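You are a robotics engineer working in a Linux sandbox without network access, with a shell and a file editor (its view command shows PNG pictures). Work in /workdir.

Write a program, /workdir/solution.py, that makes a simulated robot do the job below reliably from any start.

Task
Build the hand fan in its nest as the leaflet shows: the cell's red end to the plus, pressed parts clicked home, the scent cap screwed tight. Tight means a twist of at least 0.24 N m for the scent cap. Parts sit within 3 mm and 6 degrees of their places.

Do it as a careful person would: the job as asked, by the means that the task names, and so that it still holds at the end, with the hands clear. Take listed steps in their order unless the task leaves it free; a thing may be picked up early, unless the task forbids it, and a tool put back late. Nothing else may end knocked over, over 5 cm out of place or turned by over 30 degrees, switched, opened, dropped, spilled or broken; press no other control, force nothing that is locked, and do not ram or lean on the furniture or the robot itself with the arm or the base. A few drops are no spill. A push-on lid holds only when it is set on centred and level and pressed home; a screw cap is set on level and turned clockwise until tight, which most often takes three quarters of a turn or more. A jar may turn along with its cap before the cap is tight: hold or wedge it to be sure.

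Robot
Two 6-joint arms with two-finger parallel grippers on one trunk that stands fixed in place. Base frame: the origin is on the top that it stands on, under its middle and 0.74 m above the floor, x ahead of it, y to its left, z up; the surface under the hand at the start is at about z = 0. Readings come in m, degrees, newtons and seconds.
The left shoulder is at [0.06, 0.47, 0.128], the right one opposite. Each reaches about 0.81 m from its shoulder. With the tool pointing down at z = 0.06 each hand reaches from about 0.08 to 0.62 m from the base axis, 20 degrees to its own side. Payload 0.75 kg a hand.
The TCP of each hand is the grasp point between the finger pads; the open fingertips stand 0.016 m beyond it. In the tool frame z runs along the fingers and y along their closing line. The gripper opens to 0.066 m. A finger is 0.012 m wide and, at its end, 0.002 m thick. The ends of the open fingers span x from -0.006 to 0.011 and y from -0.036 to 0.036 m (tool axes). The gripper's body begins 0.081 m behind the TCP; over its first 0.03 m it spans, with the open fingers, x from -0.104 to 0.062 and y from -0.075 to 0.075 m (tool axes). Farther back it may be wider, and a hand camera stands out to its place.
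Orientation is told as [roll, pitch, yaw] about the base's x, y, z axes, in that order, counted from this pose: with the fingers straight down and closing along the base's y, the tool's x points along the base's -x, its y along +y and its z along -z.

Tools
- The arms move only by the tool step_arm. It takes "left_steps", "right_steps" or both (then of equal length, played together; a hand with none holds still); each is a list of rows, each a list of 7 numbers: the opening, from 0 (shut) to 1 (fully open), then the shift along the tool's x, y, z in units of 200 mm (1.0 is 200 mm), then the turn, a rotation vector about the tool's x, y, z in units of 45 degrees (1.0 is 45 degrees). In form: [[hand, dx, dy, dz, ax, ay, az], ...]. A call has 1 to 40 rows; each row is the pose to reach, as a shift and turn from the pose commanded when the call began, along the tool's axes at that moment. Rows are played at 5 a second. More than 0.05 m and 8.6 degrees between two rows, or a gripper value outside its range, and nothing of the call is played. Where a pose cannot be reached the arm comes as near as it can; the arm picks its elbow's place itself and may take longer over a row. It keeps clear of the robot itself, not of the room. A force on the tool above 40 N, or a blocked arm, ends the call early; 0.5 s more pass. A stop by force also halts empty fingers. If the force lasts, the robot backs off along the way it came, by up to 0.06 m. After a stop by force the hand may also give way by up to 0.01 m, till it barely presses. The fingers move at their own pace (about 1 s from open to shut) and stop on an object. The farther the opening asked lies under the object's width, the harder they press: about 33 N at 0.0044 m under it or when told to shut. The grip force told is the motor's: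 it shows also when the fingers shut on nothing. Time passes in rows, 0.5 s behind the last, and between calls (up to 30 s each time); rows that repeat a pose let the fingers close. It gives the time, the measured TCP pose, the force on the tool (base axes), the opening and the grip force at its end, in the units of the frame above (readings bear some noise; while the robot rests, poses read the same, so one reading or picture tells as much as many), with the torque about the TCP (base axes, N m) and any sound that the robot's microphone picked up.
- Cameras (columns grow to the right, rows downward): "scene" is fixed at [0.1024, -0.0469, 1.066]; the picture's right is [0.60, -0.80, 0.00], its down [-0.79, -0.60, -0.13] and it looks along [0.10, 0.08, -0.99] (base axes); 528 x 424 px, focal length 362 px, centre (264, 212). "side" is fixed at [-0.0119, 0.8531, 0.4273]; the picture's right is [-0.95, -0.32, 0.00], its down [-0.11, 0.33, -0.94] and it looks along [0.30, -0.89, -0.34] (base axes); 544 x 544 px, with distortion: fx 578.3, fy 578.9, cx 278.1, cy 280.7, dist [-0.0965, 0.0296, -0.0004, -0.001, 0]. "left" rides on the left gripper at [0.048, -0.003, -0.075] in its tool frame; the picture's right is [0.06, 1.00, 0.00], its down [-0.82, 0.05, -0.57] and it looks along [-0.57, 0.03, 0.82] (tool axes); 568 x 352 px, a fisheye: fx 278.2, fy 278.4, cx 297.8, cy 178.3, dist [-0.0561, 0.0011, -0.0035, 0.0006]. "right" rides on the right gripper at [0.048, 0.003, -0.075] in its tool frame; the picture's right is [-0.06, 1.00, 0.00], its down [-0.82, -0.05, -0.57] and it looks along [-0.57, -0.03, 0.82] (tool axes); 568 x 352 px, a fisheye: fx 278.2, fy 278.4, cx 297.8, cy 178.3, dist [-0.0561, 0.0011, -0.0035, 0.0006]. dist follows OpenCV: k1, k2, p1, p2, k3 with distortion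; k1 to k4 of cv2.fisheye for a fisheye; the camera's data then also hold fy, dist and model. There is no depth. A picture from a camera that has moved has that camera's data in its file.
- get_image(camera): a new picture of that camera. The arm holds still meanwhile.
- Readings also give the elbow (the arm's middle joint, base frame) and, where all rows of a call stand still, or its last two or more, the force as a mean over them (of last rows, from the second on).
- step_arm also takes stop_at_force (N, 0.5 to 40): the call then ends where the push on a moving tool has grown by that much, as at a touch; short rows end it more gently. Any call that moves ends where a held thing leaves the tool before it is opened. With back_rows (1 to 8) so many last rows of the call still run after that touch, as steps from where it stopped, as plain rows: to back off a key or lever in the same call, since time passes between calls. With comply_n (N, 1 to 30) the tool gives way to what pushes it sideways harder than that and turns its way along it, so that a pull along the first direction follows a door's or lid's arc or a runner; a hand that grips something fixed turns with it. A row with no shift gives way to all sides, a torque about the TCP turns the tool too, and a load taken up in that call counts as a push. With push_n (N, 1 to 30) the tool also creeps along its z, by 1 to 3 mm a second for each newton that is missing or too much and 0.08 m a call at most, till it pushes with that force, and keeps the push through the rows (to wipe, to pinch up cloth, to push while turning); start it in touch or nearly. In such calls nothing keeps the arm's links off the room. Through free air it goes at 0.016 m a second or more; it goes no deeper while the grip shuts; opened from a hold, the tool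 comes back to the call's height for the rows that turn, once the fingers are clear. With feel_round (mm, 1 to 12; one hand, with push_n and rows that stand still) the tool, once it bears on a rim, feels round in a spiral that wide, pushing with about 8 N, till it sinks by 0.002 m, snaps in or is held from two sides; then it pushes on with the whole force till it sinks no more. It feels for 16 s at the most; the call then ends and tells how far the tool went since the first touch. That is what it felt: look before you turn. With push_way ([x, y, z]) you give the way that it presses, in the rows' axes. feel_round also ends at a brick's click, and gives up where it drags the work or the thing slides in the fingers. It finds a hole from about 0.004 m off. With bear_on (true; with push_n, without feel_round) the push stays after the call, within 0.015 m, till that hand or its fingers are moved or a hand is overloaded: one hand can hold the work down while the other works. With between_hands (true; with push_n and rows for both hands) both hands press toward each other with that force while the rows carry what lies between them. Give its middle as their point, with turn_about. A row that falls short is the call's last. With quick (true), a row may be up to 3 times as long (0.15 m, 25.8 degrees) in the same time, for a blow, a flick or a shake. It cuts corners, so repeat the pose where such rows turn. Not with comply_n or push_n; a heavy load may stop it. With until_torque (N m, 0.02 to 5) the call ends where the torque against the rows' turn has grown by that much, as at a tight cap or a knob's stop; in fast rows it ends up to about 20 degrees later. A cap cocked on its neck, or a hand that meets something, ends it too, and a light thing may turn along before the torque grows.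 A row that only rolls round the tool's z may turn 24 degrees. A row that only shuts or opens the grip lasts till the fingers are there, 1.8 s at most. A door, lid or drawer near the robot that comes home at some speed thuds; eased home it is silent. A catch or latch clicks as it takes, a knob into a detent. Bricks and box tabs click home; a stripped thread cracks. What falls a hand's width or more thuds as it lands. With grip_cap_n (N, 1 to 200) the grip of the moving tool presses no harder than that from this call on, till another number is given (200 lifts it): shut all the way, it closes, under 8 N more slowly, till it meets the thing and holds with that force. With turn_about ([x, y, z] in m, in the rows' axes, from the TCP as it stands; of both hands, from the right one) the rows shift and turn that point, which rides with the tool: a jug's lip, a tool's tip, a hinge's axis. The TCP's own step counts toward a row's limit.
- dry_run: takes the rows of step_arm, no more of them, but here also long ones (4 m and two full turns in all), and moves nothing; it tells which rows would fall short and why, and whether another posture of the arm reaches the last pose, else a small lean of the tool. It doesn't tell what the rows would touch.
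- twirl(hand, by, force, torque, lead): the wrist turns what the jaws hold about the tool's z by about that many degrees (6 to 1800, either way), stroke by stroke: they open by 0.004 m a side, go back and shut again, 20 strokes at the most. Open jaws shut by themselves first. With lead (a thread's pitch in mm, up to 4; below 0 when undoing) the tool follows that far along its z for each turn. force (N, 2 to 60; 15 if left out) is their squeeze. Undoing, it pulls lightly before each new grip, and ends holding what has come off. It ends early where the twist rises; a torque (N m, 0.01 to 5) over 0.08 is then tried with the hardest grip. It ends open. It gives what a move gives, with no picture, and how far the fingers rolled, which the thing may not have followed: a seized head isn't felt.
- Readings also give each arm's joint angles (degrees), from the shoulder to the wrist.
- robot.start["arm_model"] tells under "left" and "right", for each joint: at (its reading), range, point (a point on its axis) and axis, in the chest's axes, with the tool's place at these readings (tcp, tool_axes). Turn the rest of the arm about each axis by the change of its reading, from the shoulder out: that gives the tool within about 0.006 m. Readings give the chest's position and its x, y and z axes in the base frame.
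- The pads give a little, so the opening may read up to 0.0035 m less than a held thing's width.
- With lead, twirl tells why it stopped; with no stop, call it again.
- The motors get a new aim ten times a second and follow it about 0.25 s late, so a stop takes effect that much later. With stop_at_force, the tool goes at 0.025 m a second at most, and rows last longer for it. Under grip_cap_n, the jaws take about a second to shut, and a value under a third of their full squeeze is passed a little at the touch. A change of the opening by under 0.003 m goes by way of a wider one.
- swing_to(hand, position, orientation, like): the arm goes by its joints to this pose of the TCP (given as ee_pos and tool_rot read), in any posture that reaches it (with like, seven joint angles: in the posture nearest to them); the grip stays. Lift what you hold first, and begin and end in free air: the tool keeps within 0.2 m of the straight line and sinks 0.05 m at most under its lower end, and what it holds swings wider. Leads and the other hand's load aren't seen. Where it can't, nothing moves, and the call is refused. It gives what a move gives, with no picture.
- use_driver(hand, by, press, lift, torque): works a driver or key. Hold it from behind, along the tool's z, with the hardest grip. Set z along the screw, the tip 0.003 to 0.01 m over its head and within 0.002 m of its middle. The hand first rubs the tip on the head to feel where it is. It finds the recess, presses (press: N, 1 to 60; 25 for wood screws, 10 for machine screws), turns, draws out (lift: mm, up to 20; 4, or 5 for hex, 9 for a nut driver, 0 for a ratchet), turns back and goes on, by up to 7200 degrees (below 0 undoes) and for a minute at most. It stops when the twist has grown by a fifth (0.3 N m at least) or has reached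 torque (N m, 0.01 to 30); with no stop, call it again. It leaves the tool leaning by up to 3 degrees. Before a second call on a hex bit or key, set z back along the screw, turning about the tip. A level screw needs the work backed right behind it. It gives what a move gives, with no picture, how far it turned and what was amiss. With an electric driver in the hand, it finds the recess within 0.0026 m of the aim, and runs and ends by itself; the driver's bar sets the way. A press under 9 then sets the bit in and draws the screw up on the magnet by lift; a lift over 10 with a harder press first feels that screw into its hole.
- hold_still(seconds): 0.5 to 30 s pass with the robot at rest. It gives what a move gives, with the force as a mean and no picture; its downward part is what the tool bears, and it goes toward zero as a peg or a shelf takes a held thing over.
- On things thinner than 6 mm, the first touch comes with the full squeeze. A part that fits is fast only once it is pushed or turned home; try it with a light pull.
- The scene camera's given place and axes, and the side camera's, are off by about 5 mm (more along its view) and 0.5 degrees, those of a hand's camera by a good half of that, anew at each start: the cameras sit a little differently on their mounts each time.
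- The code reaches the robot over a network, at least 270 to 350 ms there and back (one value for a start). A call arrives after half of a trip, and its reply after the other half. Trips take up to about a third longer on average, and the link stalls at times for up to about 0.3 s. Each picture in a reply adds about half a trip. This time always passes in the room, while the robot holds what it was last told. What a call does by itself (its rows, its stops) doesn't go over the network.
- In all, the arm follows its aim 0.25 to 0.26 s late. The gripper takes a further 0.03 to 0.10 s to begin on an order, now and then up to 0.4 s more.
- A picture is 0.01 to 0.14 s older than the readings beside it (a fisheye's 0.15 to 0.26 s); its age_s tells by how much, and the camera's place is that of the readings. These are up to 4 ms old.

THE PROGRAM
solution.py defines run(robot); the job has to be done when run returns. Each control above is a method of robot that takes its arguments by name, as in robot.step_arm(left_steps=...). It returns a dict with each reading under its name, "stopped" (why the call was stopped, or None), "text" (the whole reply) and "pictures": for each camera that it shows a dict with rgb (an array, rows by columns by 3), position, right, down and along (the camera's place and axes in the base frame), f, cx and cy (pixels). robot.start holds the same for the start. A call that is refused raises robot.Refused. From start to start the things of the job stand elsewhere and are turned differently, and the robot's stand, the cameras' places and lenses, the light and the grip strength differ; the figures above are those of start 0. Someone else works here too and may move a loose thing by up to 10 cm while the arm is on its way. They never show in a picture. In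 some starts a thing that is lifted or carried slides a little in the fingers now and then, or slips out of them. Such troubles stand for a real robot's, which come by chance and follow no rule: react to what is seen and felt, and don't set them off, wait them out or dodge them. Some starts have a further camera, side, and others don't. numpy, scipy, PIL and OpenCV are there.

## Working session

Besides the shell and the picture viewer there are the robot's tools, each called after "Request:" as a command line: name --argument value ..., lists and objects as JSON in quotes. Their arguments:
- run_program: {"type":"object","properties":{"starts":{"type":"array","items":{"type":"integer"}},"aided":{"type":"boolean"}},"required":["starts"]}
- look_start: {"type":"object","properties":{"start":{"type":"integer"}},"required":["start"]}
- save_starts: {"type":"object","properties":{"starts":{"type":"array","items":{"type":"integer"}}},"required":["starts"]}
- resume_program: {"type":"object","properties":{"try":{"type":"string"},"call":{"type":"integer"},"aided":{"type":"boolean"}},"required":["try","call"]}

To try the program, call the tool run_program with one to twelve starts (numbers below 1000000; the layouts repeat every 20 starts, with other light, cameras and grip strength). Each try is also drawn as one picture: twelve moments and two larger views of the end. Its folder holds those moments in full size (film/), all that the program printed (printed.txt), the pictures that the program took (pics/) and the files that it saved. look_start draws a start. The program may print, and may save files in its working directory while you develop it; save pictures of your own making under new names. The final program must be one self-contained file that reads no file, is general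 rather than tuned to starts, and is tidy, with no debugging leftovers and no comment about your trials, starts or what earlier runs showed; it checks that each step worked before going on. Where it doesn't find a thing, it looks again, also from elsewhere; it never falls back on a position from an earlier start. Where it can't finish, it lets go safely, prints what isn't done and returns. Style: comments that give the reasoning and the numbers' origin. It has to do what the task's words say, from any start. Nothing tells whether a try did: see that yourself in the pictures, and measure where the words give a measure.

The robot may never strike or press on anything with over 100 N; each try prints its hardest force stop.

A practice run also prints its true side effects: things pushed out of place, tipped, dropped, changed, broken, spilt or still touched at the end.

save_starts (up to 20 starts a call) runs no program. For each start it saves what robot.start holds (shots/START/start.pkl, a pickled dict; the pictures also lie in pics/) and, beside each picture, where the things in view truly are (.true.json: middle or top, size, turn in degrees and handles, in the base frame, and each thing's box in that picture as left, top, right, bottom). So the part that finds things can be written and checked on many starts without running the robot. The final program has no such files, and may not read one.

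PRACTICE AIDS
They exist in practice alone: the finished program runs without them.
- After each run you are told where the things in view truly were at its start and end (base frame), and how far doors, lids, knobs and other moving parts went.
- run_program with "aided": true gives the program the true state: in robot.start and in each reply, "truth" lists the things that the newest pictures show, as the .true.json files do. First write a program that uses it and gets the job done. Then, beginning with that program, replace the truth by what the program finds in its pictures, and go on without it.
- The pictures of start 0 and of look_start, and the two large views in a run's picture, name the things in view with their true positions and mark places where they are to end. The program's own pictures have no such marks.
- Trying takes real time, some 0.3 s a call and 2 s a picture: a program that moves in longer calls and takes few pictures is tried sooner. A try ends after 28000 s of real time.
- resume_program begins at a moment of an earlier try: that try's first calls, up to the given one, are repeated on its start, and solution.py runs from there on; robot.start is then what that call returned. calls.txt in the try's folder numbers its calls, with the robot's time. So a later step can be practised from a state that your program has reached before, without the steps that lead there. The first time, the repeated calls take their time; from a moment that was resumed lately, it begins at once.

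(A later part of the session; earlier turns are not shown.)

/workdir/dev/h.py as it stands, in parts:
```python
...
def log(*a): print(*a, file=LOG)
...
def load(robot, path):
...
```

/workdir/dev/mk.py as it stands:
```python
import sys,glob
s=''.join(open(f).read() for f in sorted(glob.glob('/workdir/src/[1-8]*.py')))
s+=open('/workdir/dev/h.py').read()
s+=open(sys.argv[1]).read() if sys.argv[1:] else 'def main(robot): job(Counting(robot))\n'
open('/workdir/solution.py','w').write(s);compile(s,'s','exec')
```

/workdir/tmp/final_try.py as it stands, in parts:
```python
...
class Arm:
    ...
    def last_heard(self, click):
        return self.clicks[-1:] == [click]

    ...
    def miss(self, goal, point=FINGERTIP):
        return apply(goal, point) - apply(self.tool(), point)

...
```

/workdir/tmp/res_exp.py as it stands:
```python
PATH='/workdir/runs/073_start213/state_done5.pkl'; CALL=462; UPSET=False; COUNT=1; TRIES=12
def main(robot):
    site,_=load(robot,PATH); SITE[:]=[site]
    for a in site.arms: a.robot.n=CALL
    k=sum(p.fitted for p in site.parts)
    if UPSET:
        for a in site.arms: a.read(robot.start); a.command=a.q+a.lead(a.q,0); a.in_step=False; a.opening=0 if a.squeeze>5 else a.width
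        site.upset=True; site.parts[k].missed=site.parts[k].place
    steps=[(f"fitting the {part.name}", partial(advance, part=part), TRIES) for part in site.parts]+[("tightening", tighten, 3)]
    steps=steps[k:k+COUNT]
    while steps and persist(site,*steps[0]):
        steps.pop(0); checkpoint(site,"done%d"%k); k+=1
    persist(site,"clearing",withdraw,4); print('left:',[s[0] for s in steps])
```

```bash
cd /workdir; cat dev/resume_tpl.py; cat >> tmp/res_exp.py <<'E'

_press = press
def press(arm, goal, force):
    r = _press(arm, goal, force)
    if arm.last_heard("snap") and not getattr(arm, "faked", 0):
        arm.faked = 1
        arm.clicks.clear()
        slide, n = arm.slide, [0]
        def late(*a, **k):
            slide(*a, **k); n[0] += 1
            log("   lift", -arm.miss(goal, arm.load[1][:3, 3]) if arm.load else None, arm.force)
            if n[0] == 4: arm.clicks.append("snap")
        arm.slide = late
        return False
    return r
E
sed -i '1s/COUNT=1/COUNT=2/' tmp/res_exp.py; python3 dev/mk.py tmp/res_exp.py
```

```text
def main(robot):
    site,_=load(robot,PATH); SITE[:]=[site]
    for a in site.arms: a.robot.n=CALL
    k=sum(p.fitted for p in site.parts)
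    if UPSET:
        for a in site.arms: a.read(robot.start); a.command=a.q+a.lead(a.q,0); a.in_step=False; a.opening=0 if a.squeeze>5 else a.width
        site.upset=True; site.parts[k].missed=site.parts[k].place
    steps=[(f"fitting the {part.name}", partial(advance, part=part), TRIES) for part in site.parts]+[("tightening", tighten, 3)]
    steps=steps[k:k+COUNT]
    while steps and persist(site,*steps[0]):
        steps.pop(0); checkpoint(site,"done%d"%k); k+=1
    persist(site,"clearing",withdraw,4); print('left:',[s[0] for s in steps])
```

Request:
resume_program --try "073_start213" --call 462

```text
start 213: the program ran to its end; ended at 744 s after 96 calls; force stops 0; side effects: none; picture: runs/075_start213/film.png
truly, at the start (base frame, m): front shell middle [0.34, 0.445, 0.017], turned -99.0 degrees; power key middle [0.433, -0.028, 0.006], turned -40.0 degrees; speed board middle [0.344, 0.295, 0.014], turned 111.0 degrees; scent pad middle [0.211, -0.083, 0.005], turned -122.0 degrees; motor middle [0.191, 0.221, 0.014], turned 98.0 degrees; five-blade impeller middle [0.421, 0.15, 0.008], turned 124.0 degrees; short cell middle [0.248, 0.016, 0.009], turned -131.0 degrees; handle cover middle [0.461, -0.115, 0.01], turned -111.0 degrees; speed wheel middle [0.272, -0.12, 0.006], turned -18.0 degrees; back grille middle [0.285, -0.311, 0.015], turned 42.0 degrees; scent cap middle [0.398, -0.266, 0.007], turned -73.0 degrees; short cell rest middle [0.37, -0.075, 0.004], turned 0.0 degrees; hand fan leaflet middle [0.639, 0.04, 0.133], turned -90.0 degrees; three-blade propeller middle [0.434, -0.369, 0.01], turned -70.0 degrees; speed knob middle [0.33, -0.4, 0.007], turned -90.0 degrees
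truly, at the end (base frame, m): front shell middle [0.398, 0.04, 0.027], turned -90.0 degrees; speed board middle [0.395, 0.039, 0.049], turned -90.0 degrees; scent pad middle [0.211, -0.083, 0.005], turned -122.0 degrees; motor middle [0.45, 0.039, 0.03], turned 112.0 degrees; five-blade impeller middle [0.451, 0.04, 0.042], turned 121.0 degrees; short cell middle [0.344, 0.04, 0.037], turned -90.0 degrees; handle cover middle [0.361, 0.04, 0.045], turned -90.0 degrees; speed wheel middle [0.272, -0.12, 0.006], turned -18.0 degrees; back grille middle [0.285, -0.311, 0.015], turned 42.0 degrees; scent cap middle [0.398, -0.266, 0.007], turned -73.0 degrees; short cell rest middle [0.37, -0.075, 0.004], turned 0.0 degrees; battery lid middle [0.325, -0.485, 0.009], turned -88.0 degrees; speed knob middle [0.33, -0.4, 0.007], turned -90.0 degrees; long cell middle [0.305, -0.595, 0.013], turned -90.0 degrees; long cell middle [0.345, -0.595, 0.013], turned -90.0 degrees; long cell rest middle [0.325, -0.595, 0.004], turned -90.0 degrees
CRASH             ~~~~~~~~~~^^^^^^^^^^^^^^^^^
  File "solution.py", line 2398, in checkpoint
    pickle.dump(st, open("state_%s.pkl" % tag, "wb")); log("== checkpoint", tag, "call", st["n"])
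    ~~~~~~~~~~~^^^^^^^^^^^^^^^^^^^^^^^^^^^^^^^^^^^^^^
AttributeError: Can't get local object 'press.<locals>.late'
```

```bash
cd /workdir; grep -A14 "peck" runs/075_start213/notes.txt | cut -c1-160; python3 dev/mk.py
```

```text
  peck (0, 0) [0.42 0.17 8.42]
    F 0 [ 1.18 -1.26  8.07] [-2.3  4.1  1.2] []
    F 2 [ 0.29 -0.3   6.33] [ 1.1 -2.3  2.6] []
    F 2 [ 0.16 -0.4   4.33] [-1.7 -0.9  3.4] []
    F 2 [ 1.14 -1.    4.56] [-2.4  0.4  5.7] []
    F 4 [ 1.07 -0.54  3.06] [ 3.  -3.6  6.3] []
    press 4 [ 0.82 -0.22  1.57] [ 2.2 -3.4  5.2] []
    press 4 [ 0.8  -0.39  1.47] [-1.  -0.6  8.3] []
    press 6 [ 0.85 -0.38  1.45] [-5.4  7.6  7.6] []
    press 8 [ 0.95 -0.37  1.45] [ 0.3 -1.2 12.6] []
   [541] step_arm None ['heard: snap']
    press 10 [ 0.4  -0.3  -0.37] [-1.6  2.6 12.7] ['snap']
   lift [ 0.31 -0.41 -0.37] [-3.7  3.4  1.5]
   lift [ 1.36 -0.53  3.42] [-2.1  1.6 -5.2]
   lift [ 1.22 -0.33  3.94] [  7.9 -11.9  -1.2]
```

Request:
run_program --starts '[220,221,222,223,224,225,226,227,228,229,230,233]'

```text
start 220: the program ran to its end; ended at 1068 s after 799 calls; force stops 0; side effects: none; picture: runs/076_start220/film.png
truly, at the start (base frame, m): front shell middle [0.235, 0.301, 0.017], turned -147.0 degrees; power key middle [0.28, -0.139, 0.006], turned 158.0 degrees; speed board middle [0.262, 0.021, 0.014], turned 163.0 degrees; scent pad middle [0.358, -0.074, 0.005], turned -142.0 degrees; motor middle [0.423, 0.172, 0.014], turned -49.0 degrees; five-blade impeller middle [0.372, 0.265, 0.008], turned 64.0 degrees; short cell middle [0.322, 0.146, 0.009], turned -118.0 degrees; handle cover middle [0.468, -0.125, 0.01], turned -81.0 degrees; speed wheel middle [0.232, -0.316, 0.006], turned -128.0 degrees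; back grille middle [0.473, -0.227, 0.015], turned -76.0 degrees; scent cap middle [0.316, -0.191, 0.007], turned 106.0 degrees; short cell rest middle [0.37, -0.125, 0.004], turned 0.0 degrees; hand fan leaflet middle [0.639, -0.01, 0.133], turned -90.0 degrees; three-blade propeller middle [0.434, -0.419, 0.01], turned -70.0 degrees; speed knob middle [0.33, -0.45, 0.007], turned -90.0 degrees; battery lid middle [0.325, -0.535, 0.009], turned -88.0 degrees
truly, at the end (base frame, m): front shell middle [0.397, -0.01, 0.027], turned -90.0 degrees; power key middle [0.393, -0.01, 0.028], turned 101.0 degrees; speed board middle [0.393, -0.01, 0.049], turned -91.0 degrees; scent pad middle [0.449, -0.01, 0.068], turned 160.0 degrees; motor middle [0.449, -0.01, 0.03], turned -70.0 degrees; five-blade impeller middle [0.449, -0.011, 0.042], turned 29.0 degrees; short cell middle [0.343, -0.01, 0.038], turned -91.0 degrees; handle cover middle [0.36, -0.01, 0.045], turned -90.0 degrees; speed wheel middle [0.393, -0.01, 0.061], turned -30.0 degrees; back grille middle [0.449, -0.01, 0.053], turned -18.0 degrees; scent cap middle [0.449, -0.01, 0.07], turned 85.0 degrees; speed knob middle [0.33, -0.45, 0.007], turned -90.0 degrees; battery lid middle [0.325, -0.535, 0.009], turned -88.0 degrees; three-blade propeller middle [0.434, -0.419, 0.01], turned -70.0 degrees; long cell middle [0.305, -0.645, 0.013], turned -90.0 degrees; long cell middle [0.345, -0.645, 0.013], turned -90.0 degrees
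The scent cap has taken a twist of 0.34 N m.
The fan is built.

start 221: the program ran to its end; ended at 1236 s after 928 calls; force stops 0; side effects: none; picture: runs/076_start221/film.png
truly, at the start (base frame, m): front shell middle [0.172, 0.059, 0.017], turned 35.0 degrees; power key middle [0.331, 0.295, 0.006], turned 113.0 degrees; speed board middle [0.557, 0.312, 0.014], turned 162.0 degrees; scent pad middle [0.387, -0.026, 0.005], turned 76.0 degrees; motor middle [0.177, 0.337, 0.014], turned -144.0 degrees; five-blade impeller middle [0.362, 0.217, 0.008], turned -165.0 degrees; short cell middle [0.38, 0.146, 0.009], turned 80.0 degrees; handle cover middle [0.399, -0.168, 0.01], turned 155.0 degrees; speed wheel middle [0.286, -0.292, 0.006], turned 178.0 degrees; back grille middle [0.511, -0.237, 0.015], turned 172.0 degrees; scent cap middle [0.231, -0.169, 0.007], turned 1.0 degrees; short cell rest middle [0.32, -0.075, 0.004], turned 0.0 degrees; hand fan leaflet middle [0.56, 0.047, 0.133], turned -92.0 degrees; three-blade propeller middle [0.384, -0.369, 0.01], turned -70.0 degrees; speed knob middle [0.28, -0.4, 0.007], turned -90.0 degrees
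truly, at the end (base frame, m): front shell middle [0.348, 0.04, 0.027], turned -90.0 degrees; power key middle [0.345, 0.04, 0.028], turned 132.0 degrees; scent pad middle [0.401, 0.039, 0.068], turned 53.0 degrees; motor middle [0.401, 0.039, 0.03], turned -84.0 degrees; five-blade impeller middle [0.401, 0.04, 0.042], turned -167.0 degrees; short cell middle [0.295, 0.04, 0.037], turned -90.0 degrees; handle cover middle [0.312, 0.04, 0.045], turned -90.0 degrees; speed wheel middle [0.345, 0.039, 0.061], turned -163.0 degrees; back grille middle [0.401, 0.039, 0.053], turned 151.0 degrees; scent cap middle [0.401, 0.039, 0.07], turned -38.0 degrees; battery lid middle [0.275, -0.485, 0.009], turned -88.0 degrees; speed knob middle [0.28, -0.4, 0.007], turned -90.0 degrees; long cell middle [0.255, -0.595, 0.013], turned -90.0 degrees; three-blade propeller middle [0.384, -0.369, 0.01], turned -70.0 degrees; long cell middle [0.295, -0.595, 0.013], turned -90.0 degrees; long cell rest middle [0.275, -0.595, 0.004], turned -90.0 degrees
fitting the front shell: it is no longer where it was
The scent cap has taken a twist of 0.34 N m.
The fan is built.

start 222: the program ran to its end; ended at 1280 s after 932 calls; force stops 0; side effects: none; picture: runs/076_start222/film.png
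truly, at the start (base frame, m): front shell middle [0.226, 0.117, 0.017], turned 86.0 degrees; power key middle [0.419, 0.239, 0.006], turned 18.0 degrees; speed board middle [0.551, 0.346, 0.014], turned 132.0 degrees; scent pad middle [0.255, -0.17, 0.005], turned 171.0 degrees; motor middle [0.349, 0.354, 0.014], turned 16.0 degrees; five-blade impeller middle [0.277, 0.242, 0.008], turned -115.0 degrees; short cell middle [0.206, -0.127, 0.009], turned -132.0 degrees; handle cover middle [0.266, -0.226, 0.01], turned -78.0 degrees; speed wheel middle [0.358, -0.031, 0.006], turned 10.0 degrees; back grille middle [0.389, -0.215, 0.015], turned 23.0 degrees; scent cap middle [0.453, -0.067, 0.007], turned 175.0 degrees; short cell rest middle [0.277, -0.077, 0.004], turned -13.0 degrees; hand fan leaflet middle [0.589, 0.043, 0.133], turned -89.0 degrees; three-blade propeller middle [0.384, -0.369, 0.01], turned -70.0 degrees; speed knob middle [0.28, -0.4, 0.007], turned -90.0 degrees
truly, at the end (base frame, m): front shell middle [0.348, 0.04, 0.027], turned -90.0 degrees; power key middle [0.345, 0.04, 0.028], turned 59.0 degrees; speed board middle [0.345, 0.039, 0.049], turned -89.0 degrees; scent pad middle [0.401, 0.04, 0.068], turned 166.0 degrees; motor middle [0.401, 0.039, 0.03], turned -84.0 degrees; five-blade impeller middle [0.4, 0.04, 0.042], turned -126.0 degrees; short cell middle [0.295, 0.04, 0.037], turned -90.0 degrees; handle cover middle [0.312, 0.04, 0.045], turned -90.0 degrees; speed wheel middle [0.345, 0.039, 0.061], turned 152.0 degrees; back grille middle [0.401, 0.039, 0.053], turned -19.0 degrees; scent cap middle [0.401, 0.039, 0.07], turned -169.0 degrees; battery lid middle [0.275, -0.485, 0.009], turned -88.0 degrees;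 speed knob middle [0.28, -0.4, 0.007], turned -90.0 degrees; long cell middle [0.255, -0.595, 0.013], turned -90.0 degrees; three-blade propeller middle [0.384, -0.369, 0.01], turned -70.0 degrees; long cell middle [0.295, -0.595, 0.013], turned -90.0 degrees
The scent cap has taken a twist of 0.35 N m.
The fan is built.

start 223: the program ran to its end; ended at 1280 s after 976 calls; force stops 0; side effects: none; picture: runs/076_start223/film.png
truly, at the start (base frame, m): front shell middle [0.368, 0.062, 0.017], turned 99.0 degrees; power key middle [0.414, 0.272, 0.006], turned -163.0 degrees; speed board middle [0.528, 0.278, 0.014], turned 168.0 degrees; scent pad middle [0.346, -0.342, 0.005], turned -172.0 degrees; motor middle [0.219, 0.115, 0.014], turned -177.0 degrees; five-blade impeller middle [0.341, 0.179, 0.008], turned 79.0 degrees; short cell middle [0.254, -0.354, 0.009], turned -84.0 degrees; handle cover middle [0.237, -0.18, 0.01], turned 44.0 degrees; speed wheel middle [0.34, -0.288, 0.006], turned -92.0 degrees; back grille middle [0.508, -0.332, 0.015], turned 32.0 degrees; scent cap middle [0.462, -0.146, 0.007], turned 56.0 degrees; short cell rest middle [0.37, -0.175, 0.004], turned 0.0 degrees; hand fan leaflet middle [0.634, -0.049, 0.133], turned -91.0 degrees; three-blade propeller middle [0.434, -0.469, 0.01], turned -70.0 degrees; speed knob middle [0.33, -0.5, 0.007], turned -90.0 degrees; battery lid middle [0.325, -0.585, 0.009], turned -88.0 degrees
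truly, at the end (base frame, m): front shell middle [0.397, -0.06, 0.027], turned -90.0 degrees; power key middle [0.393, -0.06, 0.028], turned 102.0 degrees; speed board middle [0.393, -0.06, 0.049], turned -89.0 degrees; scent pad middle [0.449, -0.059, 0.068], turned 159.0 degrees; motor middle [0.449, -0.059, 0.03], turned 163.0 degrees; five-blade impeller middle [0.45, -0.06, 0.042], turned 50.0 degrees; short cell middle [0.343, -0.06, 0.037], turned -90.0 degrees; handle cover middle [0.36, -0.06, 0.045], turned -90.0 degrees; speed wheel middle [0.393, -0.06, 0.061], turned -10.0 degrees; back grille middle [0.449, -0.059, 0.053], turned 65.0 degrees; scent cap middle [0.449, -0.059, 0.07], turned 14.0 degrees; speed knob middle [0.33, -0.5, 0.007], turned -90.0 degrees; battery lid middle [0.325, -0.585, 0.009], turned -88.0 degrees; three-blade propeller middle [0.434, -0.469, 0.01], turned -70.0 degrees; long cell middle [0.305, -0.695, 0.013], turned -90.0 degrees; long cell middle [0.345, -0.695, 0.013], turned -90.0 degrees
The scent cap has taken a twist of 0.25 N m.
The fan is built.

start 224: the program ran to its end; ended at 1354 s after 1042 calls; force stops 0; side effects: none; picture: runs/076_start224/film.png
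truly, at the start (base frame, m): front shell middle [0.395, 0.095, 0.017], turned -75.0 degrees; power key middle [0.26, 0.136, 0.006], turned 166.0 degrees; speed board middle [0.587, 0.236, 0.014], turned 156.0 degrees; scent pad middle [0.292, -0.167, 0.005], turned 30.0 degrees; motor middle [0.479, -0.137, 0.014], turned -86.0 degrees; five-blade impeller middle [0.468, 0.277, 0.008], turned -43.0 degrees; short cell middle [0.242, -0.106, 0.009], turned 11.0 degrees; handle cover middle [0.485, -0.23, 0.01], turned 30.0 degrees; speed wheel middle [0.238, -0.347, 0.006], turned -103.0 degrees; back grille middle [0.371, -0.313, 0.015], turned -129.0 degrees; scent cap middle [0.558, -0.375, 0.007], turned 52.0 degrees; short cell rest middle [0.37, -0.175, 0.004], turned 0.0 degrees; three-blade propeller middle [0.434, -0.469, 0.01], turned -70.0 degrees; speed knob middle [0.33, -0.5, 0.007], turned -90.0 degrees; hand fan leaflet middle [0.639, -0.06, 0.133], turned -90.0 degrees; battery lid middle [0.325, -0.585, 0.009], turned -88.0 degrees
truly, at the end (base frame, m): front shell middle [0.397, -0.06, 0.027], turned -90.0 degrees; power key middle [0.393, -0.06, 0.028], turned 102.0 degrees; speed board middle [0.393, -0.06, 0.049], turned -91.0 degrees; scent pad middle [0.45, -0.059, 0.068], turned -81.0 degrees; motor middle [0.449, -0.06, 0.03], turned -86.0 degrees; five-blade impeller middle [0.449, -0.059, 0.042], turned -94.0 degrees; handle cover middle [0.36, -0.06, 0.045], turned -90.0 degrees; speed wheel middle [0.393, -0.06, 0.061], turned -145.0 degrees; back grille middle [0.449, -0.06, 0.053], turned -156.0 degrees; scent cap middle [0.449, -0.06, 0.07], turned 10.0 degrees; speed knob middle [0.33, -0.5, 0.007], turned -90.0 degrees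; battery lid middle [0.325, -0.585, 0.009], turned -88.0 degrees; three-blade propeller middle [0.434, -0.469, 0.01], turned -70.0 degrees; long cell middle [0.305, -0.695, 0.013], turned -90.0 degrees; long cell middle [0.345, -0.695, 0.013], turned -90.0 degrees; long cell rest middle [0.325, -0.695, 0.004], turned -90.0 degrees
The scent cap has taken a twist of 0.29 N m.
The fan is built.

start 225: the program ran to its end; ended at 1107 s after 835 calls; force stops 0; side effects: none; picture: runs/076_start225/film.png
truly, at the start (base frame, m): front shell middle [0.381, 0.114, 0.017], turned -102.0 degrees; power key middle [0.467, 0.021, 0.006], turned -104.0 degrees; speed board middle [0.306, 0.357, 0.014], turned 100.0 degrees; scent pad middle [0.259, -0.302, 0.005], turned 49.0 degrees; motor middle [0.402, 0.207, 0.014], turned -141.0 degrees; five-blade impeller middle [0.309, 0.23, 0.008], turned 0.0 degrees; short cell middle [0.386, -0.23, 0.009], turned 35.0 degrees; handle cover middle [0.416, -0.136, 0.01], turned -106.0 degrees; speed wheel middle [0.174, -0.069, 0.006], turned 170.0 degrees; back grille middle [0.263, -0.225, 0.015], turned -94.0 degrees; scent cap middle [0.164, -0.235, 0.007], turned 109.0 degrees; short cell rest middle [0.32, -0.125, 0.004], turned 0.0 degrees; hand fan leaflet middle [0.591, -0.003, 0.133], turned -90.0 degrees; three-blade propeller middle [0.384, -0.419, 0.01], turned -70.0 degrees; speed knob middle [0.28, -0.45, 0.007], turned -90.0 degrees
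truly, at the end (base frame, m): front shell middle [0.348, -0.01, 0.027], turned -91.0 degrees; power key middle [0.344, -0.011, 0.028], turned 98.0 degrees; speed board middle [0.344, -0.011, 0.049], turned -91.0 degrees; scent pad middle [0.4, -0.011, 0.068], turned -11.0 degrees; motor middle [0.4, -0.011, 0.03], turned -162.0 degrees; five-blade impeller middle [0.4, -0.011, 0.042], turned -22.0 degrees; short cell middle [0.294, -0.01, 0.037], turned -91.0 degrees; handle cover middle [0.311, -0.01, 0.045], turned -90.0 degrees; speed wheel middle [0.344, -0.011, 0.061], turned 148.0 degrees; back grille middle [0.4, -0.011, 0.053], turned -112.0 degrees; scent cap middle [0.4, -0.011, 0.07], turned 11.0 degrees; speed knob middle [0.28, -0.45, 0.007], turned -90.0 degrees; battery lid middle [0.275, -0.535, 0.009], turned -88.0 degrees; three-blade propeller middle [0.384, -0.419, 0.01], turned -70.0 degrees; long cell middle [0.255, -0.645, 0.013], turned -90.0 degrees; long cell middle [0.295, -0.645, 0.013], turned -90.0 degrees
The scent cap has taken a twist of 0.39 N m.
The fan is built.

start 226: the program ran to its end; ended at 1444 s after 1100 calls; force stops 0; side effects: none; picture: runs/076_start226/film.png
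truly, at the start (base frame, m): front shell middle [0.255, 0.176, 0.017], turned -87.0 degrees; power key middle [0.268, 0.006, 0.006], turned -6.0 degrees; speed board middle [0.1, 0.146, 0.014], turned -95.0 degrees; scent pad middle [0.38, -0.077, 0.005], turned -125.0 degrees; motor middle [0.434, 0.285, 0.014], turned -21.0 degrees; five-blade impeller middle [0.362, 0.351, 0.008], turned 72.0 degrees; short cell middle [0.342, -0.148, 0.009], turned -23.0 degrees; handle cover middle [0.419, -0.016, 0.01], turned 86.0 degrees; speed wheel middle [0.277, -0.191, 0.006], turned 162.0 degrees; back grille middle [0.199, -0.048, 0.015], turned -95.0 degrees; scent cap middle [0.283, -0.099, 0.007], turned 43.0 degrees; short cell rest middle [0.32, -0.025, 0.004], turned 0.0 degrees; hand fan leaflet middle [0.589, 0.105, 0.133], turned -89.0 degrees; three-blade propeller middle [0.384, -0.319, 0.01], turned -70.0 degrees; speed knob middle [0.28, -0.35, 0.007], turned -90.0 degrees
truly, at the end (base frame, m): front shell middle [0.347, 0.091, 0.027], turned -90.0 degrees; power key middle [0.344, 0.091, 0.028], turned 56.0 degrees; speed board middle [0.343, 0.091, 0.049], turned -90.0 degrees; scent pad middle [0.4, 0.091, 0.068], turned -108.0 degrees; motor middle [0.4, 0.091, 0.03], turned -19.0 degrees; five-blade impeller middle [0.4, 0.091, 0.042], turned 49.0 degrees; short cell middle [0.294, 0.091, 0.037], turned -89.0 degrees; handle cover middle [0.311, 0.091, 0.045], turned -90.0 degrees; speed wheel middle [0.343, 0.091, 0.061], turned 163.0 degrees; back grille middle [0.4, 0.091, 0.053], turned -53.0 degrees; scent cap middle [0.4, 0.091, 0.07], turned 48.0 degrees; battery lid middle [0.275, -0.435, 0.009], turned -88.0 degrees; long cell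 middle [0.255, -0.545, 0.013], turned -90.0 degrees; speed knob middle [0.28, -0.35, 0.007], turned -90.0 degrees; long cell middle [0.295, -0.545, 0.013], turned -90.0 degrees; long cell rest middle [0.275, -0.545, 0.004], turned -90.0 degrees
fitting the handle cover: the hand does not get to it
fitting the scent pad: it is no longer where it was
The scent cap has taken a twist of 0.31 N m.
The fan is built.

start 227: the program ran to its end; ended at 1272 s after 873 calls; force stops 0; side effects: none; picture: runs/076_start227/film.png
truly, at the start (base frame, m): front shell middle [0.376, 0.115, 0.017], turned -64.0 degrees; power key middle [0.462, 0.382, 0.006], turned -23.0 degrees; speed board middle [0.262, 0.364, 0.014], turned 167.0 degrees; scent pad middle [0.294, -0.2, 0.005], turned 35.0 degrees; motor middle [0.531, 0.288, 0.014], turned 28.0 degrees; five-blade impeller middle [0.299, 0.288, 0.008], turned 40.0 degrees; short cell middle [0.546, -0.219, 0.009], turned 13.0 degrees; handle cover middle [0.224, -0.126, 0.01], turned 95.0 degrees; speed wheel middle [0.456, -0.154, 0.006], turned 17.0 degrees; back grille middle [0.422, -0.07, 0.015], turned -114.0 degrees; scent cap middle [0.37, -0.161, 0.007], turned -178.0 degrees; short cell rest middle [0.32, -0.075, 0.004], turned 0.0 degrees; hand fan leaflet middle [0.589, 0.04, 0.133], turned -90.0 degrees; three-blade propeller middle [0.384, -0.369, 0.01], turned -70.0 degrees; speed knob middle [0.28, -0.4, 0.007], turned -90.0 degrees; battery lid middle [0.275, -0.485, 0.009], turned -88.0 degrees
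truly, at the end (base frame, m): front shell middle [0.348, 0.041, 0.027], turned -90.0 degrees; power key middle [0.345, 0.041, 0.028], turned -8.0 degrees; speed board middle [0.345, 0.041, 0.049], turned -90.0 degrees; scent pad middle [0.401, 0.041, 0.068], turned 64.0 degrees; motor middle [0.401, 0.041, 0.03], turned -33.0 degrees; five-blade impeller middle [0.401, 0.04, 0.042], turned 9.0 degrees; handle cover middle [0.312, 0.04, 0.045], turned -90.0 degrees; speed wheel middle [0.345, 0.041, 0.061], turned -40.0 degrees; back grille middle [0.401, 0.041, 0.053], turned -129.0 degrees; scent cap middle [0.401, 0.041, 0.07], turned -146.0 degrees; battery lid middle [0.275, -0.485, 0.009], turned -88.0 degrees; speed knob middle [0.28, -0.4, 0.007], turned -90.0 degrees; long cell middle [0.255, -0.595, 0.013], turned -90.0 degrees; three-blade propeller middle [0.384, -0.369, 0.01], turned -70.0 degrees; long cell middle [0.295, -0.595, 0.013], turned -90.0 degrees; long cell rest middle [0.275, -0.595, 0.004], turned -90.0 degrees
The scent cap has taken a twist of 0.34 N m.
The fan is built.

start 228: the program ran to its end; ended at 1374 s after 999 calls; force stops 0; side effects: none; picture: runs/076_start228/film.png
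truly, at the start (base frame, m): front shell middle [0.229, 0.051, 0.017], turned -66.0 degrees; power key middle [0.314, 0.157, 0.006], turned 55.0 degrees; speed board middle [0.38, 0.188, 0.014], turned -86.0 degrees; scent pad middle [0.249, -0.237, 0.005], turned -33.0 degrees; motor middle [0.354, 0.087, 0.014], turned -84.0 degrees; five-blade impeller middle [0.229, 0.184, 0.008], turned 97.0 degrees; short cell middle [0.422, 0.04, 0.009], turned -137.0 degrees; handle cover middle [0.275, -0.331, 0.01], turned 49.0 degrees; speed wheel middle [0.229, -0.155, 0.006], turned -53.0 degrees; back grille middle [0.518, -0.376, 0.015], turned 120.0 degrees; scent cap middle [0.154, -0.105, 0.007], turned -164.0 degrees; short cell rest middle [0.32, -0.175, 0.004], turned 0.0 degrees; hand fan leaflet middle [0.589, -0.06, 0.133], turned -90.0 degrees; three-blade propeller middle [0.384, -0.469, 0.01], turned -70.0 degrees; speed knob middle [0.28, -0.5, 0.007], turned -90.0 degrees
truly, at the end (base frame, m): front shell middle [0.347, -0.06, 0.027], turned -90.0 degrees; power key middle [0.343, -0.06, 0.028], turned -7.0 degrees; speed board middle [0.343, -0.06, 0.049], turned -89.0 degrees; scent pad middle [0.399, -0.059, 0.068], turned -90.0 degrees; motor middle [0.399, -0.059, 0.03], turned -83.0 degrees; five-blade impeller middle [0.399, -0.06, 0.042], turned -50.0 degrees; short cell middle [0.293, -0.06, 0.037], turned -90.0 degrees; handle cover middle [0.31, -0.06, 0.045], turned -90.0 degrees; speed wheel middle [0.343, -0.06, 0.061], turned -52.0 degrees; back grille middle [0.399, -0.059, 0.053], turned 61.0 degrees; scent cap middle [0.399, -0.059, 0.07], turned 121.0 degrees; speed knob middle [0.28, -0.5, 0.007], turned -90.0 degrees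; three-blade propeller middle [0.384, -0.469, 0.01], turned -70.0 degrees; battery lid middle [0.275, -0.585, 0.009], turned -88.0 degrees; long cell middle [0.255, -0.695, 0.013], turned -90.0 degrees; long cell middle [0.295, -0.695, 0.013], turned -90.0 degrees
fitting the speed board: it is no longer where it was
The scent cap has taken a twist of 0.30 N m.
The fan is built.

start 229: the program ran to its end; ended at 1076 s after 804 calls; force stops 0; side effects: none; picture: runs/076_start229/film.png
truly, at the start (base frame, m): front shell middle [0.146, 0.288, 0.017], turned -159.0 degrees; power key middle [0.172, 0.159, 0.006], turned 163.0 degrees; speed board middle [0.425, 0.206, 0.014], turned 32.0 degrees; scent pad middle [0.129, -0.226, 0.005], turned 64.0 degrees; motor middle [0.331, 0.216, 0.014], turned -30.0 degrees; five-blade impeller middle [0.189, 0.045, 0.008], turned -148.0 degrees; short cell middle [0.24, -0.128, 0.009], turned 74.0 degrees; handle cover middle [0.33, -0.175, 0.01], turned -93.0 degrees; speed wheel middle [0.132, -0.057, 0.006], turned 111.0 degrees; back grille middle [0.312, -0.291, 0.015], turned 87.0 degrees; scent cap middle [0.169, -0.358, 0.007], turned -110.0 degrees; hand fan leaflet middle [0.489, -0.06, 0.133], turned -90.0 degrees; short cell rest middle [0.22, -0.175, 0.004], turned 0.0 degrees; three-blade propeller middle [0.284, -0.469, 0.01], turned -70.0 degrees
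truly, at the end (base frame, m): front shell middle [0.248, -0.06, 0.027], turned -90.0 degrees; power key middle [0.244, -0.06, 0.028], turned 63.0 degrees; speed board middle [0.244, -0.06, 0.049], turned -90.0 degrees; scent pad middle [0.3, -0.06, 0.068], turned 20.0 degrees; motor middle [0.3, -0.061, 0.03], turned -50.0 degrees; five-blade impeller middle [0.3, -0.06, 0.042], turned -165.0 degrees; short cell middle [0.194, -0.06, 0.038], turned -90.0 degrees; handle cover middle [0.211, -0.06, 0.045], turned -90.0 degrees; speed wheel middle [0.244, -0.06, 0.061], turned 173.0 degrees; back grille middle [0.3, -0.061, 0.053], turned 81.0 degrees; scent cap middle [0.3, -0.061, 0.07], turned -96.0 degrees; three-blade propeller middle [0.284, -0.469, 0.01], turned -70.0 degrees; speed knob middle [0.18, -0.5, 0.007], turned -90.0 degrees; battery lid middle [0.175, -0.585, 0.009], turned -88.0 degrees; back guard middle [0.315, -0.645, 0.022], turned -90.0 degrees; long cell middle [0.195, -0.695, 0.013], turned -90.0 degrees
The scent cap has taken a twist of 0.39 N m.
The fan is built.

start 230: the program ran to its end; ended at 2086 s after 1593 calls; force stops 0; side effects: none; picture: runs/076_start230/film.png
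truly, at the start (base frame, m): front shell middle [0.171, 0.016, 0.017], turned -13.0 degrees; power key middle [0.16, 0.33, 0.006], turned 157.0 degrees; speed board middle [0.243, 0.241, 0.014], turned -33.0 degrees; scent pad middle [0.562, -0.242, 0.005], turned -135.0 degrees; motor middle [0.348, 0.208, 0.014], turned 173.0 degrees; five-blade impeller middle [0.497, 0.367, 0.008], turned 66.0 degrees; short cell middle [0.328, -0.139, 0.009], turned -30.0 degrees; handle cover middle [0.415, -0.05, 0.01], turned -95.0 degrees; speed wheel middle [0.177, -0.275, 0.006], turned 179.0 degrees; back grille middle [0.427, -0.167, 0.015], turned -67.0 degrees; scent cap middle [0.426, -0.262, 0.007], turned -134.0 degrees; short cell rest middle [0.32, -0.075, 0.004], turned 0.0 degrees; three-blade propeller middle [0.384, -0.369, 0.01], turned -70.0 degrees; hand fan leaflet middle [0.589, 0.04, 0.133], turned -90.0 degrees; speed knob middle [0.28, -0.4, 0.007], turned -90.0 degrees; battery lid middle [0.275, -0.485, 0.009], turned -88.0 degrees
truly, at the end (base frame, m): front shell middle [0.303, -0.029, 0.02], turned -84.0 degrees; power key middle [0.3, -0.03, 0.02], turned 38.0 degrees; speed board middle [0.298, -0.037, 0.04], turned -82.0 degrees; scent pad middle [0.351, -0.039, 0.066], turned 56.0 degrees; motor middle [0.355, -0.027, 0.029], turned 158.0 degrees; five-blade impeller middle [0.354, -0.031, 0.041], turned 33.0 degrees; short cell middle [0.249, -0.036, 0.022], turned -84.0 degrees; handle cover middle [0.265, -0.037, 0.031], turned -84.0 degrees; speed wheel middle [0.296, -0.04, 0.051], turned -157.0 degrees; back grille middle [0.352, -0.034, 0.051], turned -23.0 degrees; scent cap middle [0.227, -0.091, 0.007], turned 83.0 degrees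; battery lid middle [0.275, -0.485, 0.009], turned -88.0 degrees; speed knob middle [0.28, -0.4, 0.007], turned -90.0 degrees; three-blade propeller middle [0.384, -0.369, 0.01], turned -70.0 degrees; long cell middle [0.255, -0.595, 0.013], turned -90.0 degrees; long cell middle [0.295, -0.595, 0.013], turned -90.0 degrees
fitting the scent cap: the work is not as it should be
fitting the scent cap: the work is not as it should be
fitting the scent cap: the work is not as it should be
fitting the scent cap: the work is not as it should be
fitting the scent cap: it has been moved
fitting the scent cap: it has slid in the fingers
fitting the scent cap: the work is not as it should be
fitting the scent cap: the work is not as it should be
fitting the scent cap: the work is not as it should be
fitting the scent cap: the work is not as it should be
fitting the scent cap: the work is not as it should be
Not done: fitting the scent cap, tightening the scent cap

start 233: the program ran to its end; ended at 1169 s after 886 calls; force stops 0; side effects: none; picture: runs/076_start233/film.png
truly, at the start (base frame, m): front shell middle [0.34, 0.445, 0.017], turned -99.0 degrees; power key middle [0.433, -0.028, 0.006], turned -40.0 degrees; speed board middle [0.344, 0.295, 0.014], turned 111.0 degrees; scent pad middle [0.211, -0.083, 0.005], turned -122.0 degrees; motor middle [0.192, 0.221, 0.014], turned 98.0 degrees; five-blade impeller middle [0.421, 0.149, 0.008], turned 124.0 degrees; short cell middle [0.248, 0.015, 0.009], turned -131.0 degrees; handle cover middle [0.461, -0.115, 0.01], turned -111.0 degrees; speed wheel middle [0.272, -0.12, 0.006], turned -18.0 degrees; back grille middle [0.285, -0.311, 0.015], turned 42.0 degrees; scent cap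 middle [0.398, -0.266, 0.007], turned -73.0 degrees; short cell rest middle [0.37, -0.075, 0.004], turned 0.0 degrees; hand fan leaflet middle [0.639, 0.04, 0.133], turned -90.0 degrees; three-blade propeller middle [0.434, -0.369, 0.01], turned -70.0 degrees; speed knob middle [0.33, -0.4, 0.007], turned -90.0 degrees
truly, at the end (base frame, m): front shell middle [0.397, 0.04, 0.027], turned -90.0 degrees; power key middle [0.393, 0.041, 0.028], turned 20.0 degrees; speed board middle [0.393, 0.041, 0.049], turned -90.0 degrees; scent pad middle [0.449, 0.041, 0.068], turned -95.0 degrees; motor middle [0.449, 0.041, 0.03], turned 157.0 degrees; five-blade impeller middle [0.45, 0.041, 0.042], turned 120.0 degrees; short cell middle [0.343, 0.04, 0.038], turned -90.0 degrees; handle cover middle [0.36, 0.04, 0.045], turned -90.0 degrees; speed wheel middle [0.393, 0.041, 0.061], turned -16.0 degrees; back grille middle [0.449, 0.041, 0.053], turned 89.0 degrees; scent cap middle [0.449, 0.041, 0.07], turned -36.0 degrees; battery lid middle [0.325, -0.485, 0.009], turned -88.0 degrees; speed knob middle [0.33, -0.4, 0.007], turned -90.0 degrees; long cell middle [0.305, -0.595, 0.013], turned -90.0 degrees; long cell middle [0.345, -0.595, 0.013], turned -90.0 degrees; long cell rest middle [0.325, -0.595, 0.004], turned -90.0 degrees
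The scent cap has taken a twist of 0.33 N m.
The fan is built.
```

```bash
cd /workdir; n=$(grep -n "## back grille" runs/076_start230/notes.txt | head -1 | cut -d: -f1); sed -n "$((n-3)),$((n+85))p" runs/076_start230/notes.txt | cut -c1-200; grep -A14 "## tighten" runs/076_start223/notes.txt
```

```text
    press 2 [-0.66  1.04  1.01] [-0.9  0.3  2.8] ['snap']
== checkpoint done7 call 494
  plan 4.711387088561626 0.44444949119356797
## back grille right False lean 20 [200. 150.   0.]
  v92 r back grille sup 0.92 n 389 [ 2.37 -0.2   1.8  -0.03 -0.2   0.1 ]
  v93 r back grille sup 0.91 n 366 [ 0.07  0.22 -0.04 -0.02 -0.02  0.01]
  miss [ 0.01  0.86 -0.19] width 28.8 22.3
  v94 r back grille held sup 0.82 n 288 [ 0.13  0.3  -0.24  0.29  0.28 -0.04]
  down 0.4100003785314392
  plan 0.4444681338893246 0.44444949119356797
## back grille left True lean 10 [400.45  37.83  41.  ]
  v95 l back grille sup 0.93 n 383 [ 1.34 -0.85  0.57  0.2   0.28 -0.08]
  v96 l back grille sup 0.94 n 357 [ 0.19  0.01 -0.09 -0.02 -0.11  0.7 ]
  miss [-1.13 -0.05 -0.03] width 28.400000000000002 21.7
  v97 l back grille held sup 0.94 n 284 [-0.1  -1.34  0.15 -0.25 -0.1  -0.12]
  v98 l back grille held sup 0.94 n 280 [-0.01  0.02 -0.01  0.    0.01 -0.  ]
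  v99 l back grille held sup 0.90 n 279 [-0.03 -0.   -0.06 -0.04  0.03 -0.  ]
  v100 l work sup 0.64 n 380 [-0.29  1.01  0.03  0.12 -0.5  -0.08]
  peck (0, 0) [-0.83  0.47  7.67]
    F 0 [ 0.13 -0.17  6.  ] [ 0.9 -1.4  2.9] []
    F 0 [0.14 0.   5.01] [ 0.5 -1.9  3.1] []
    F 0 [ 0.15 -0.23  3.72] [ 2.  -0.5  2.9] []
    F 0 [-0.04 -0.15  2.82] [ 1.7 -1.7  2.8] []
   [559] step_arm None ['heard: snap']
    press 2 [ 0.64 -0.59  0.94] [ 3.6 -3.1  6.5] ['snap']
== checkpoint done8 call 562
  plan 3.1488045928145585 1.1283229771653076
## scent pad right False lean 10 [260. -60.   0.]
  v101 r scent pad sup 0.88 n 75 [ 0.13  0.38  1.72 -0.28  0.03 -0.03]
  v102 r scent pad sup 0.93 n 75 [ 0.33  0.05  0.16  0.07  0.02 -0.21]
  miss [ 0.3   0.51 -0.74] width 15.5 22.6
  v103 r scent pad held sup 0.94 n 33 [-0.11 -0.54  0.25  0.22  0.3  -0.  ]
  down -0.15880476756329642
  plan 1.1283370952958287 1.1283229771653076
## scent pad left True lean 10 [400.45  37.83  65.  ]
  v104 l scent pad sup 0.91 n 77 [ 0.15 -0.95  0.16  0.14  0.11 -0.19]
  v105 l scent pad sup 0.91 n 77 [-0.47  0.08  0.52  0.33  0.09 -0.46]
  miss [-0.21 -0.53 -0.27] width 15.5 21.6
  v106 l scent pad held sup 0.89 n 38 [ 0.42 -0.91  0.02  0.3   0.12  0.  ]
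  v107 l scent pad held sup 0.76 n 37 [ 0.25 -0.39 -0.13  0.15  0.16  0.  ]
  v108 l scent pad held sup 0.86 n 37 [-0.16  0.09 -0.2   0.08  0.13  0.  ]
  v109 l work sup 0.72 n 600 [-1.12  0.28  1.27 -0.36  0.4  -0.05]
  peck (0, 0) [-0.09 -0.54  7.46]
    F 0 [ 0.23 -0.78  7.37] [ 6.3 -8.2  0.5] []
    F 2 [-1.72  1.22  3.64] [ 1.  -2.1 -2.3] []
    F 2 [ 0.25 -0.06  1.47] [ 1.5 -2.2  4.3] []
    press 2 [ 0.41 -0.35 -0.54] [ 2.  -2.2  6. ] []
    press 2 [ 0.45 -0.28 -0.63] [ 7.2 -8.1  1.7] []
    press 4 [ 0.45 -0.31 -0.62] [-2.5  2.7  7.3] []
  v110 l work sup 0.72 n 667 [-1.24 -0.01  1.   -0.6   0.27  0.32]
  v111 l seated sup 1.00 n 54 [ 0.28 -0.58 -1.54 -0.06 -0.27 -0.01]
== checkpoint done9 call 633
  plan 2.463969931150305 0.4531039301142424
## scent cap right False lean 0 [230. -60.   0.]
  v112 r scent cap sup 0.97 n 78 [-0.42  0.46  1.17 -0.01  0.04  0.  ]
  v113 r scent cap sup 0.95 n 78 [ 0.35  0.07  0.3  -0.02  0.26  0.01]
  miss [-1.11 -0.47  0.59] width 29.3 22.0
  v114 r scent cap held sup 0.90 n 51 [0.78 0.36 0.24 0.38 0.31 0.  ]
  down 0.5022108407520598
  plan 0.45310739845057746 0.4531039301142424
## scent cap left True lean 10 [400.45  37.83  67.1 ]
  v115 l scent cap sup 0.78 n 78 [ 1.4   0.57  0.35 -0.06  0.1   0.  ]
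  v116 l scent cap sup 0.67 n 78 [ 0.02 -0.44  0.79 -0.14  0.01  0.  ]
  miss [-0.12  0.14  0.26] width 29.1 22.3
  v117 l scent cap held sup 0.98 n 51 [ 0.19  0.15 -0.06 -0.25  0.27 -0.  ]
  v118 l scent cap held sup 0.98 n 51 [ 0.17  0.2  -1.32  0.19 -0.35 -0.  ]
  v119 l scent cap held sup 0.98 n 51 [ 0.25  0.51 -2.56  0.08  0.04  0.  ]
  v120 l scent cap held sup 0.89 n 54 [ 0.39  0.77 -1.95 -0.63  0.36  0.  ]
  v121 l scent cap held sup 0.91 n 53 [ 0.17 -0.04  0.14 -0.3  -0.35  0.  ]
  v122 l work sup 0.23 n 575 [-0.47  0.21  0.49 -0.31  0.07  0.  ]
      ~ 667 None [ 0.25  1.22 -1.71] [ 0.3 -0.2 -4.6] [-0.04 -0.09  0.21  0.14 -0.2   0.15]
!! fitting the scent cap the work is not as it should be   None
  down 2.2297800080838286
      scent cap merit 0.71 [230.  -62.5] [1. 1.]
   found scent cap (array([231., -59.]), 60)
  plan 0.4531079218628075 0.4531039301142424
## scent cap left True lean 10 [400.45  37.83  67.1 ]
  v139 l scent cap sup 0.82 n 78 [-1.23 -2.18  0.4  -0.04  0.13 -0.  ]
  v140 l scent cap sup 0.76 n 78 [-0.09  0.07  0.65 -0.12  0.04  0.  ]
  miss [ 1.18 -1.29  2.4 ] width 29.0 21.8
  miss [-0.07 -0.06 -0.65] width 29.2 21.8
  v141 l scent cap held sup 1.00 n 52 [ 1.25  0.77 -0.34 -0.72  0.46  0.  ]
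  v142 l scent cap held sup 0.83 n 52 [ 0.07  0.35  0.35  0.48  0.28 -0.  ]
  v143 l scent cap held sup 0.98 n 52 [ 0.1  -0.24 -0.24 -0.15 -0.28  0.  ]
  v144 l work sup 0.19 n 569 [-2.44  0.56  1.17  0.76 -0.22 -0.05]
      ~ 761 None [-0.24  1.07 -2.11] [-1.3  0.9 -5.8] [-0.01 -0.03  0.12  0.15 -0.04  0.19]
!! fitting the scent cap the work is not as it should be   None
  down 0.9898695190568461
      scent cap merit 0.79 [230.  -62.5] [1. 1.]
## tighten right [270. -90.]
  v118 r work sup 0.67 n 787 [-0.09 -0.13  1.72  0.34 -0.3  -0.66]
  v119 l work sup 0.59 n 481 [-1.99 -0.64  0.89 -0.1  -0.05 -0.44]
  helper [ 0.05 -0.47  1.  ] [-5.1  8.5 25.1]
  miss [-0.31 -0.5  -0.54] width 28.8 21.9
  stroke 0.25 0.05 [] 
  miss [-0.54 -0.15 -0.13] width 29.1 21.9
  miss [-0.47  0.23  0.58] width 28.8 22.1
  stroke after flick 0.25 0.05 [] 
  miss [-0.07 -0.1   0.67] width 29.0 21.8
  miss [0.02 0.03 0.57] width 29.4 22.2
  stroke after flick 0.25 0.05 [] 
  miss [0.07 0.61 0.08] width 29.1 21.7
  miss [ 0.05 -0.22 -0.74] width 29.2 21.8
  stroke after flick 0.25 0.05 [] 
```

View /workdir/runs/076_start230/film.png

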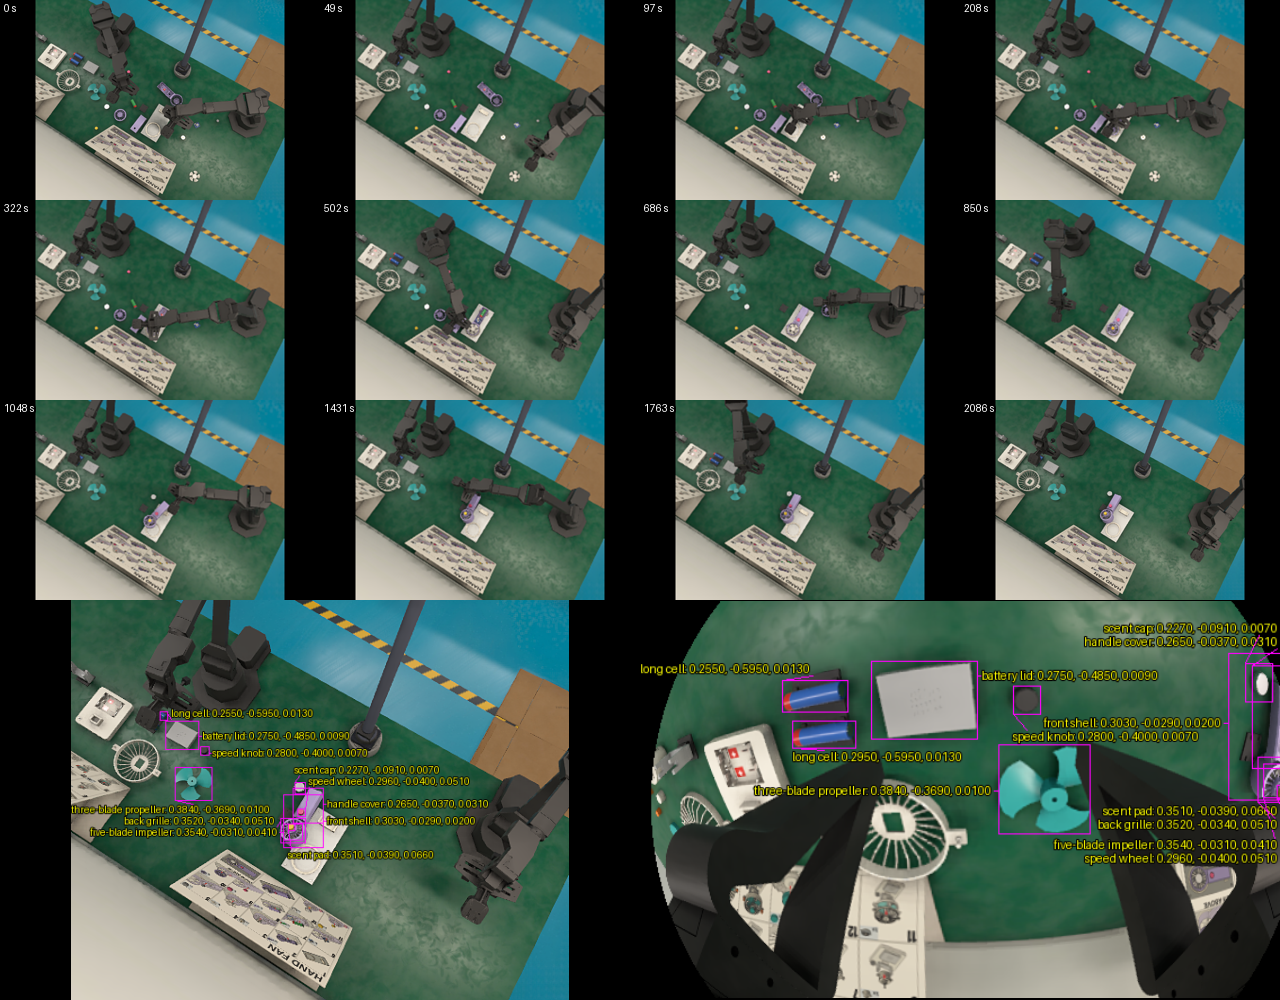

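```bash
cd /workdir; cat tmp/v.py; python3 tmp/v.py 076_start230 115 117 118 119 120 122; sed -n 634,700p runs/076_start230/calls.txt | tr '\n' ';'; ls runs/076_start230/film
```

```text
exec(open('/workdir/dev/lib.py').read())
V=views(sys.argv[1]); ims=[label(V[int(i)].rgb[...,::-1].copy(),f'{i} {V[int(i)].name} call {V[int(i)].call}') for i in sys.argv[2:]]
sheet(ims,2)
for i in sys.argv[2:]: v=V[int(i)]; print(i,v.call,v.side,np.degrees(v.q),apply(v.tool,FINGERTIP),v.width)
115 661 left [70.79 37.84 66.8   2.38 67.71 -6.46] [229.37 -55.38  39.62] 45.699999999999996
117 669 left [70.55 39.2  68.2   2.81 64.3  -7.23] [231.37 -58.12  20.54] 29.1
118 672 left [ 44.99  13.59  97.08   3.61  61.79 -13.29] [360.41 149.19  86.73] 29.1
119 675 left [50.27 34.89 62.51  3.23 74.34 -7.8 ] [399.65  36.32  88.82] 29.1
120 678 left [ 41.1   18.67  89.02   4.8   64.42 -17.8 ] [401.64 146.83  89.49] 29.1
122 681 left [50.07 35.51 60.66  2.79 76.09 -7.3 ] [402.93  37.58  92.51] 29.1
634 836.4 s step_arm;635 839.5 s step_arm;636 840.5 s step_arm;637 840.9 s get_image;638 842.3 s step_arm;639 843.4 s step_arm;640 844.5 s step_arm;641 844.8 s get_image;642 846.0 s step_arm;643 847.0 s step_arm;644 848.9 s step_arm;645 850.1 s step_arm;646 851.1 s step_arm;647 851.5 s get_image;648 855.2 s step_arm;649 856.2 s step_arm;650 857.2 s step_arm;651 858.3 s step_arm;652 859.3 s step_arm;653 860.4 s step_arm;654 861.4 s step_arm;655 862.5 s step_arm;656 864.3 s step_arm;657 865.6 s step_arm;658 870.1 s step_arm;659 874.8 s step_arm;660 875.8 s step_arm;661 876.1 s get_image;662 877.5 s step_arm;663 878.6 s step_arm;664 878.9 s get_image;665 880.1 s step_arm;666 882.1 s step_arm;667 883.4 s step_arm;668 884.4 s step_arm;669 884.7 s get_image;670 888.7 s step_arm;671 889.7 s step_arm;672 890.0 s get_image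;673 892.1 s step_arm;674 893.1 s step_arm;675 893.5 s get_image;676 895.6 s step_arm;677 896.7 s step_arm;678 897.0 s get_image;679 899.0 s step_arm;680 900.0 s step_arm;681 900.3 s get_image;682 901.7 s step_arm;683 904.4 s step_arm;684 905.4 s step_arm;685 906.5 s step_arm;686 907.5 s step_arm;687 908.5 s step_arm;688 909.5 s step_arm;689 910.6 s step_arm;690 911.6 s step_arm;691 912.6 s step_arm;692 913.7 s step_arm;693 914.7 s step_arm;694 916.1 s step_arm;695 917.4 s step_arm;696 918.4 s step_arm;697 923.1 s step_arm;698 924.9 s step_arm;699 925.9 s step_arm;700 926.3 s get_image;00_0s.png
01_49s.png
02_97s.png
03_208s.png
04_322s.png
05_502s.png
06_686s.png
07_850s.png
08_1048s.png
09_1431s.png
10_1763s.png
11_2086s.png
```

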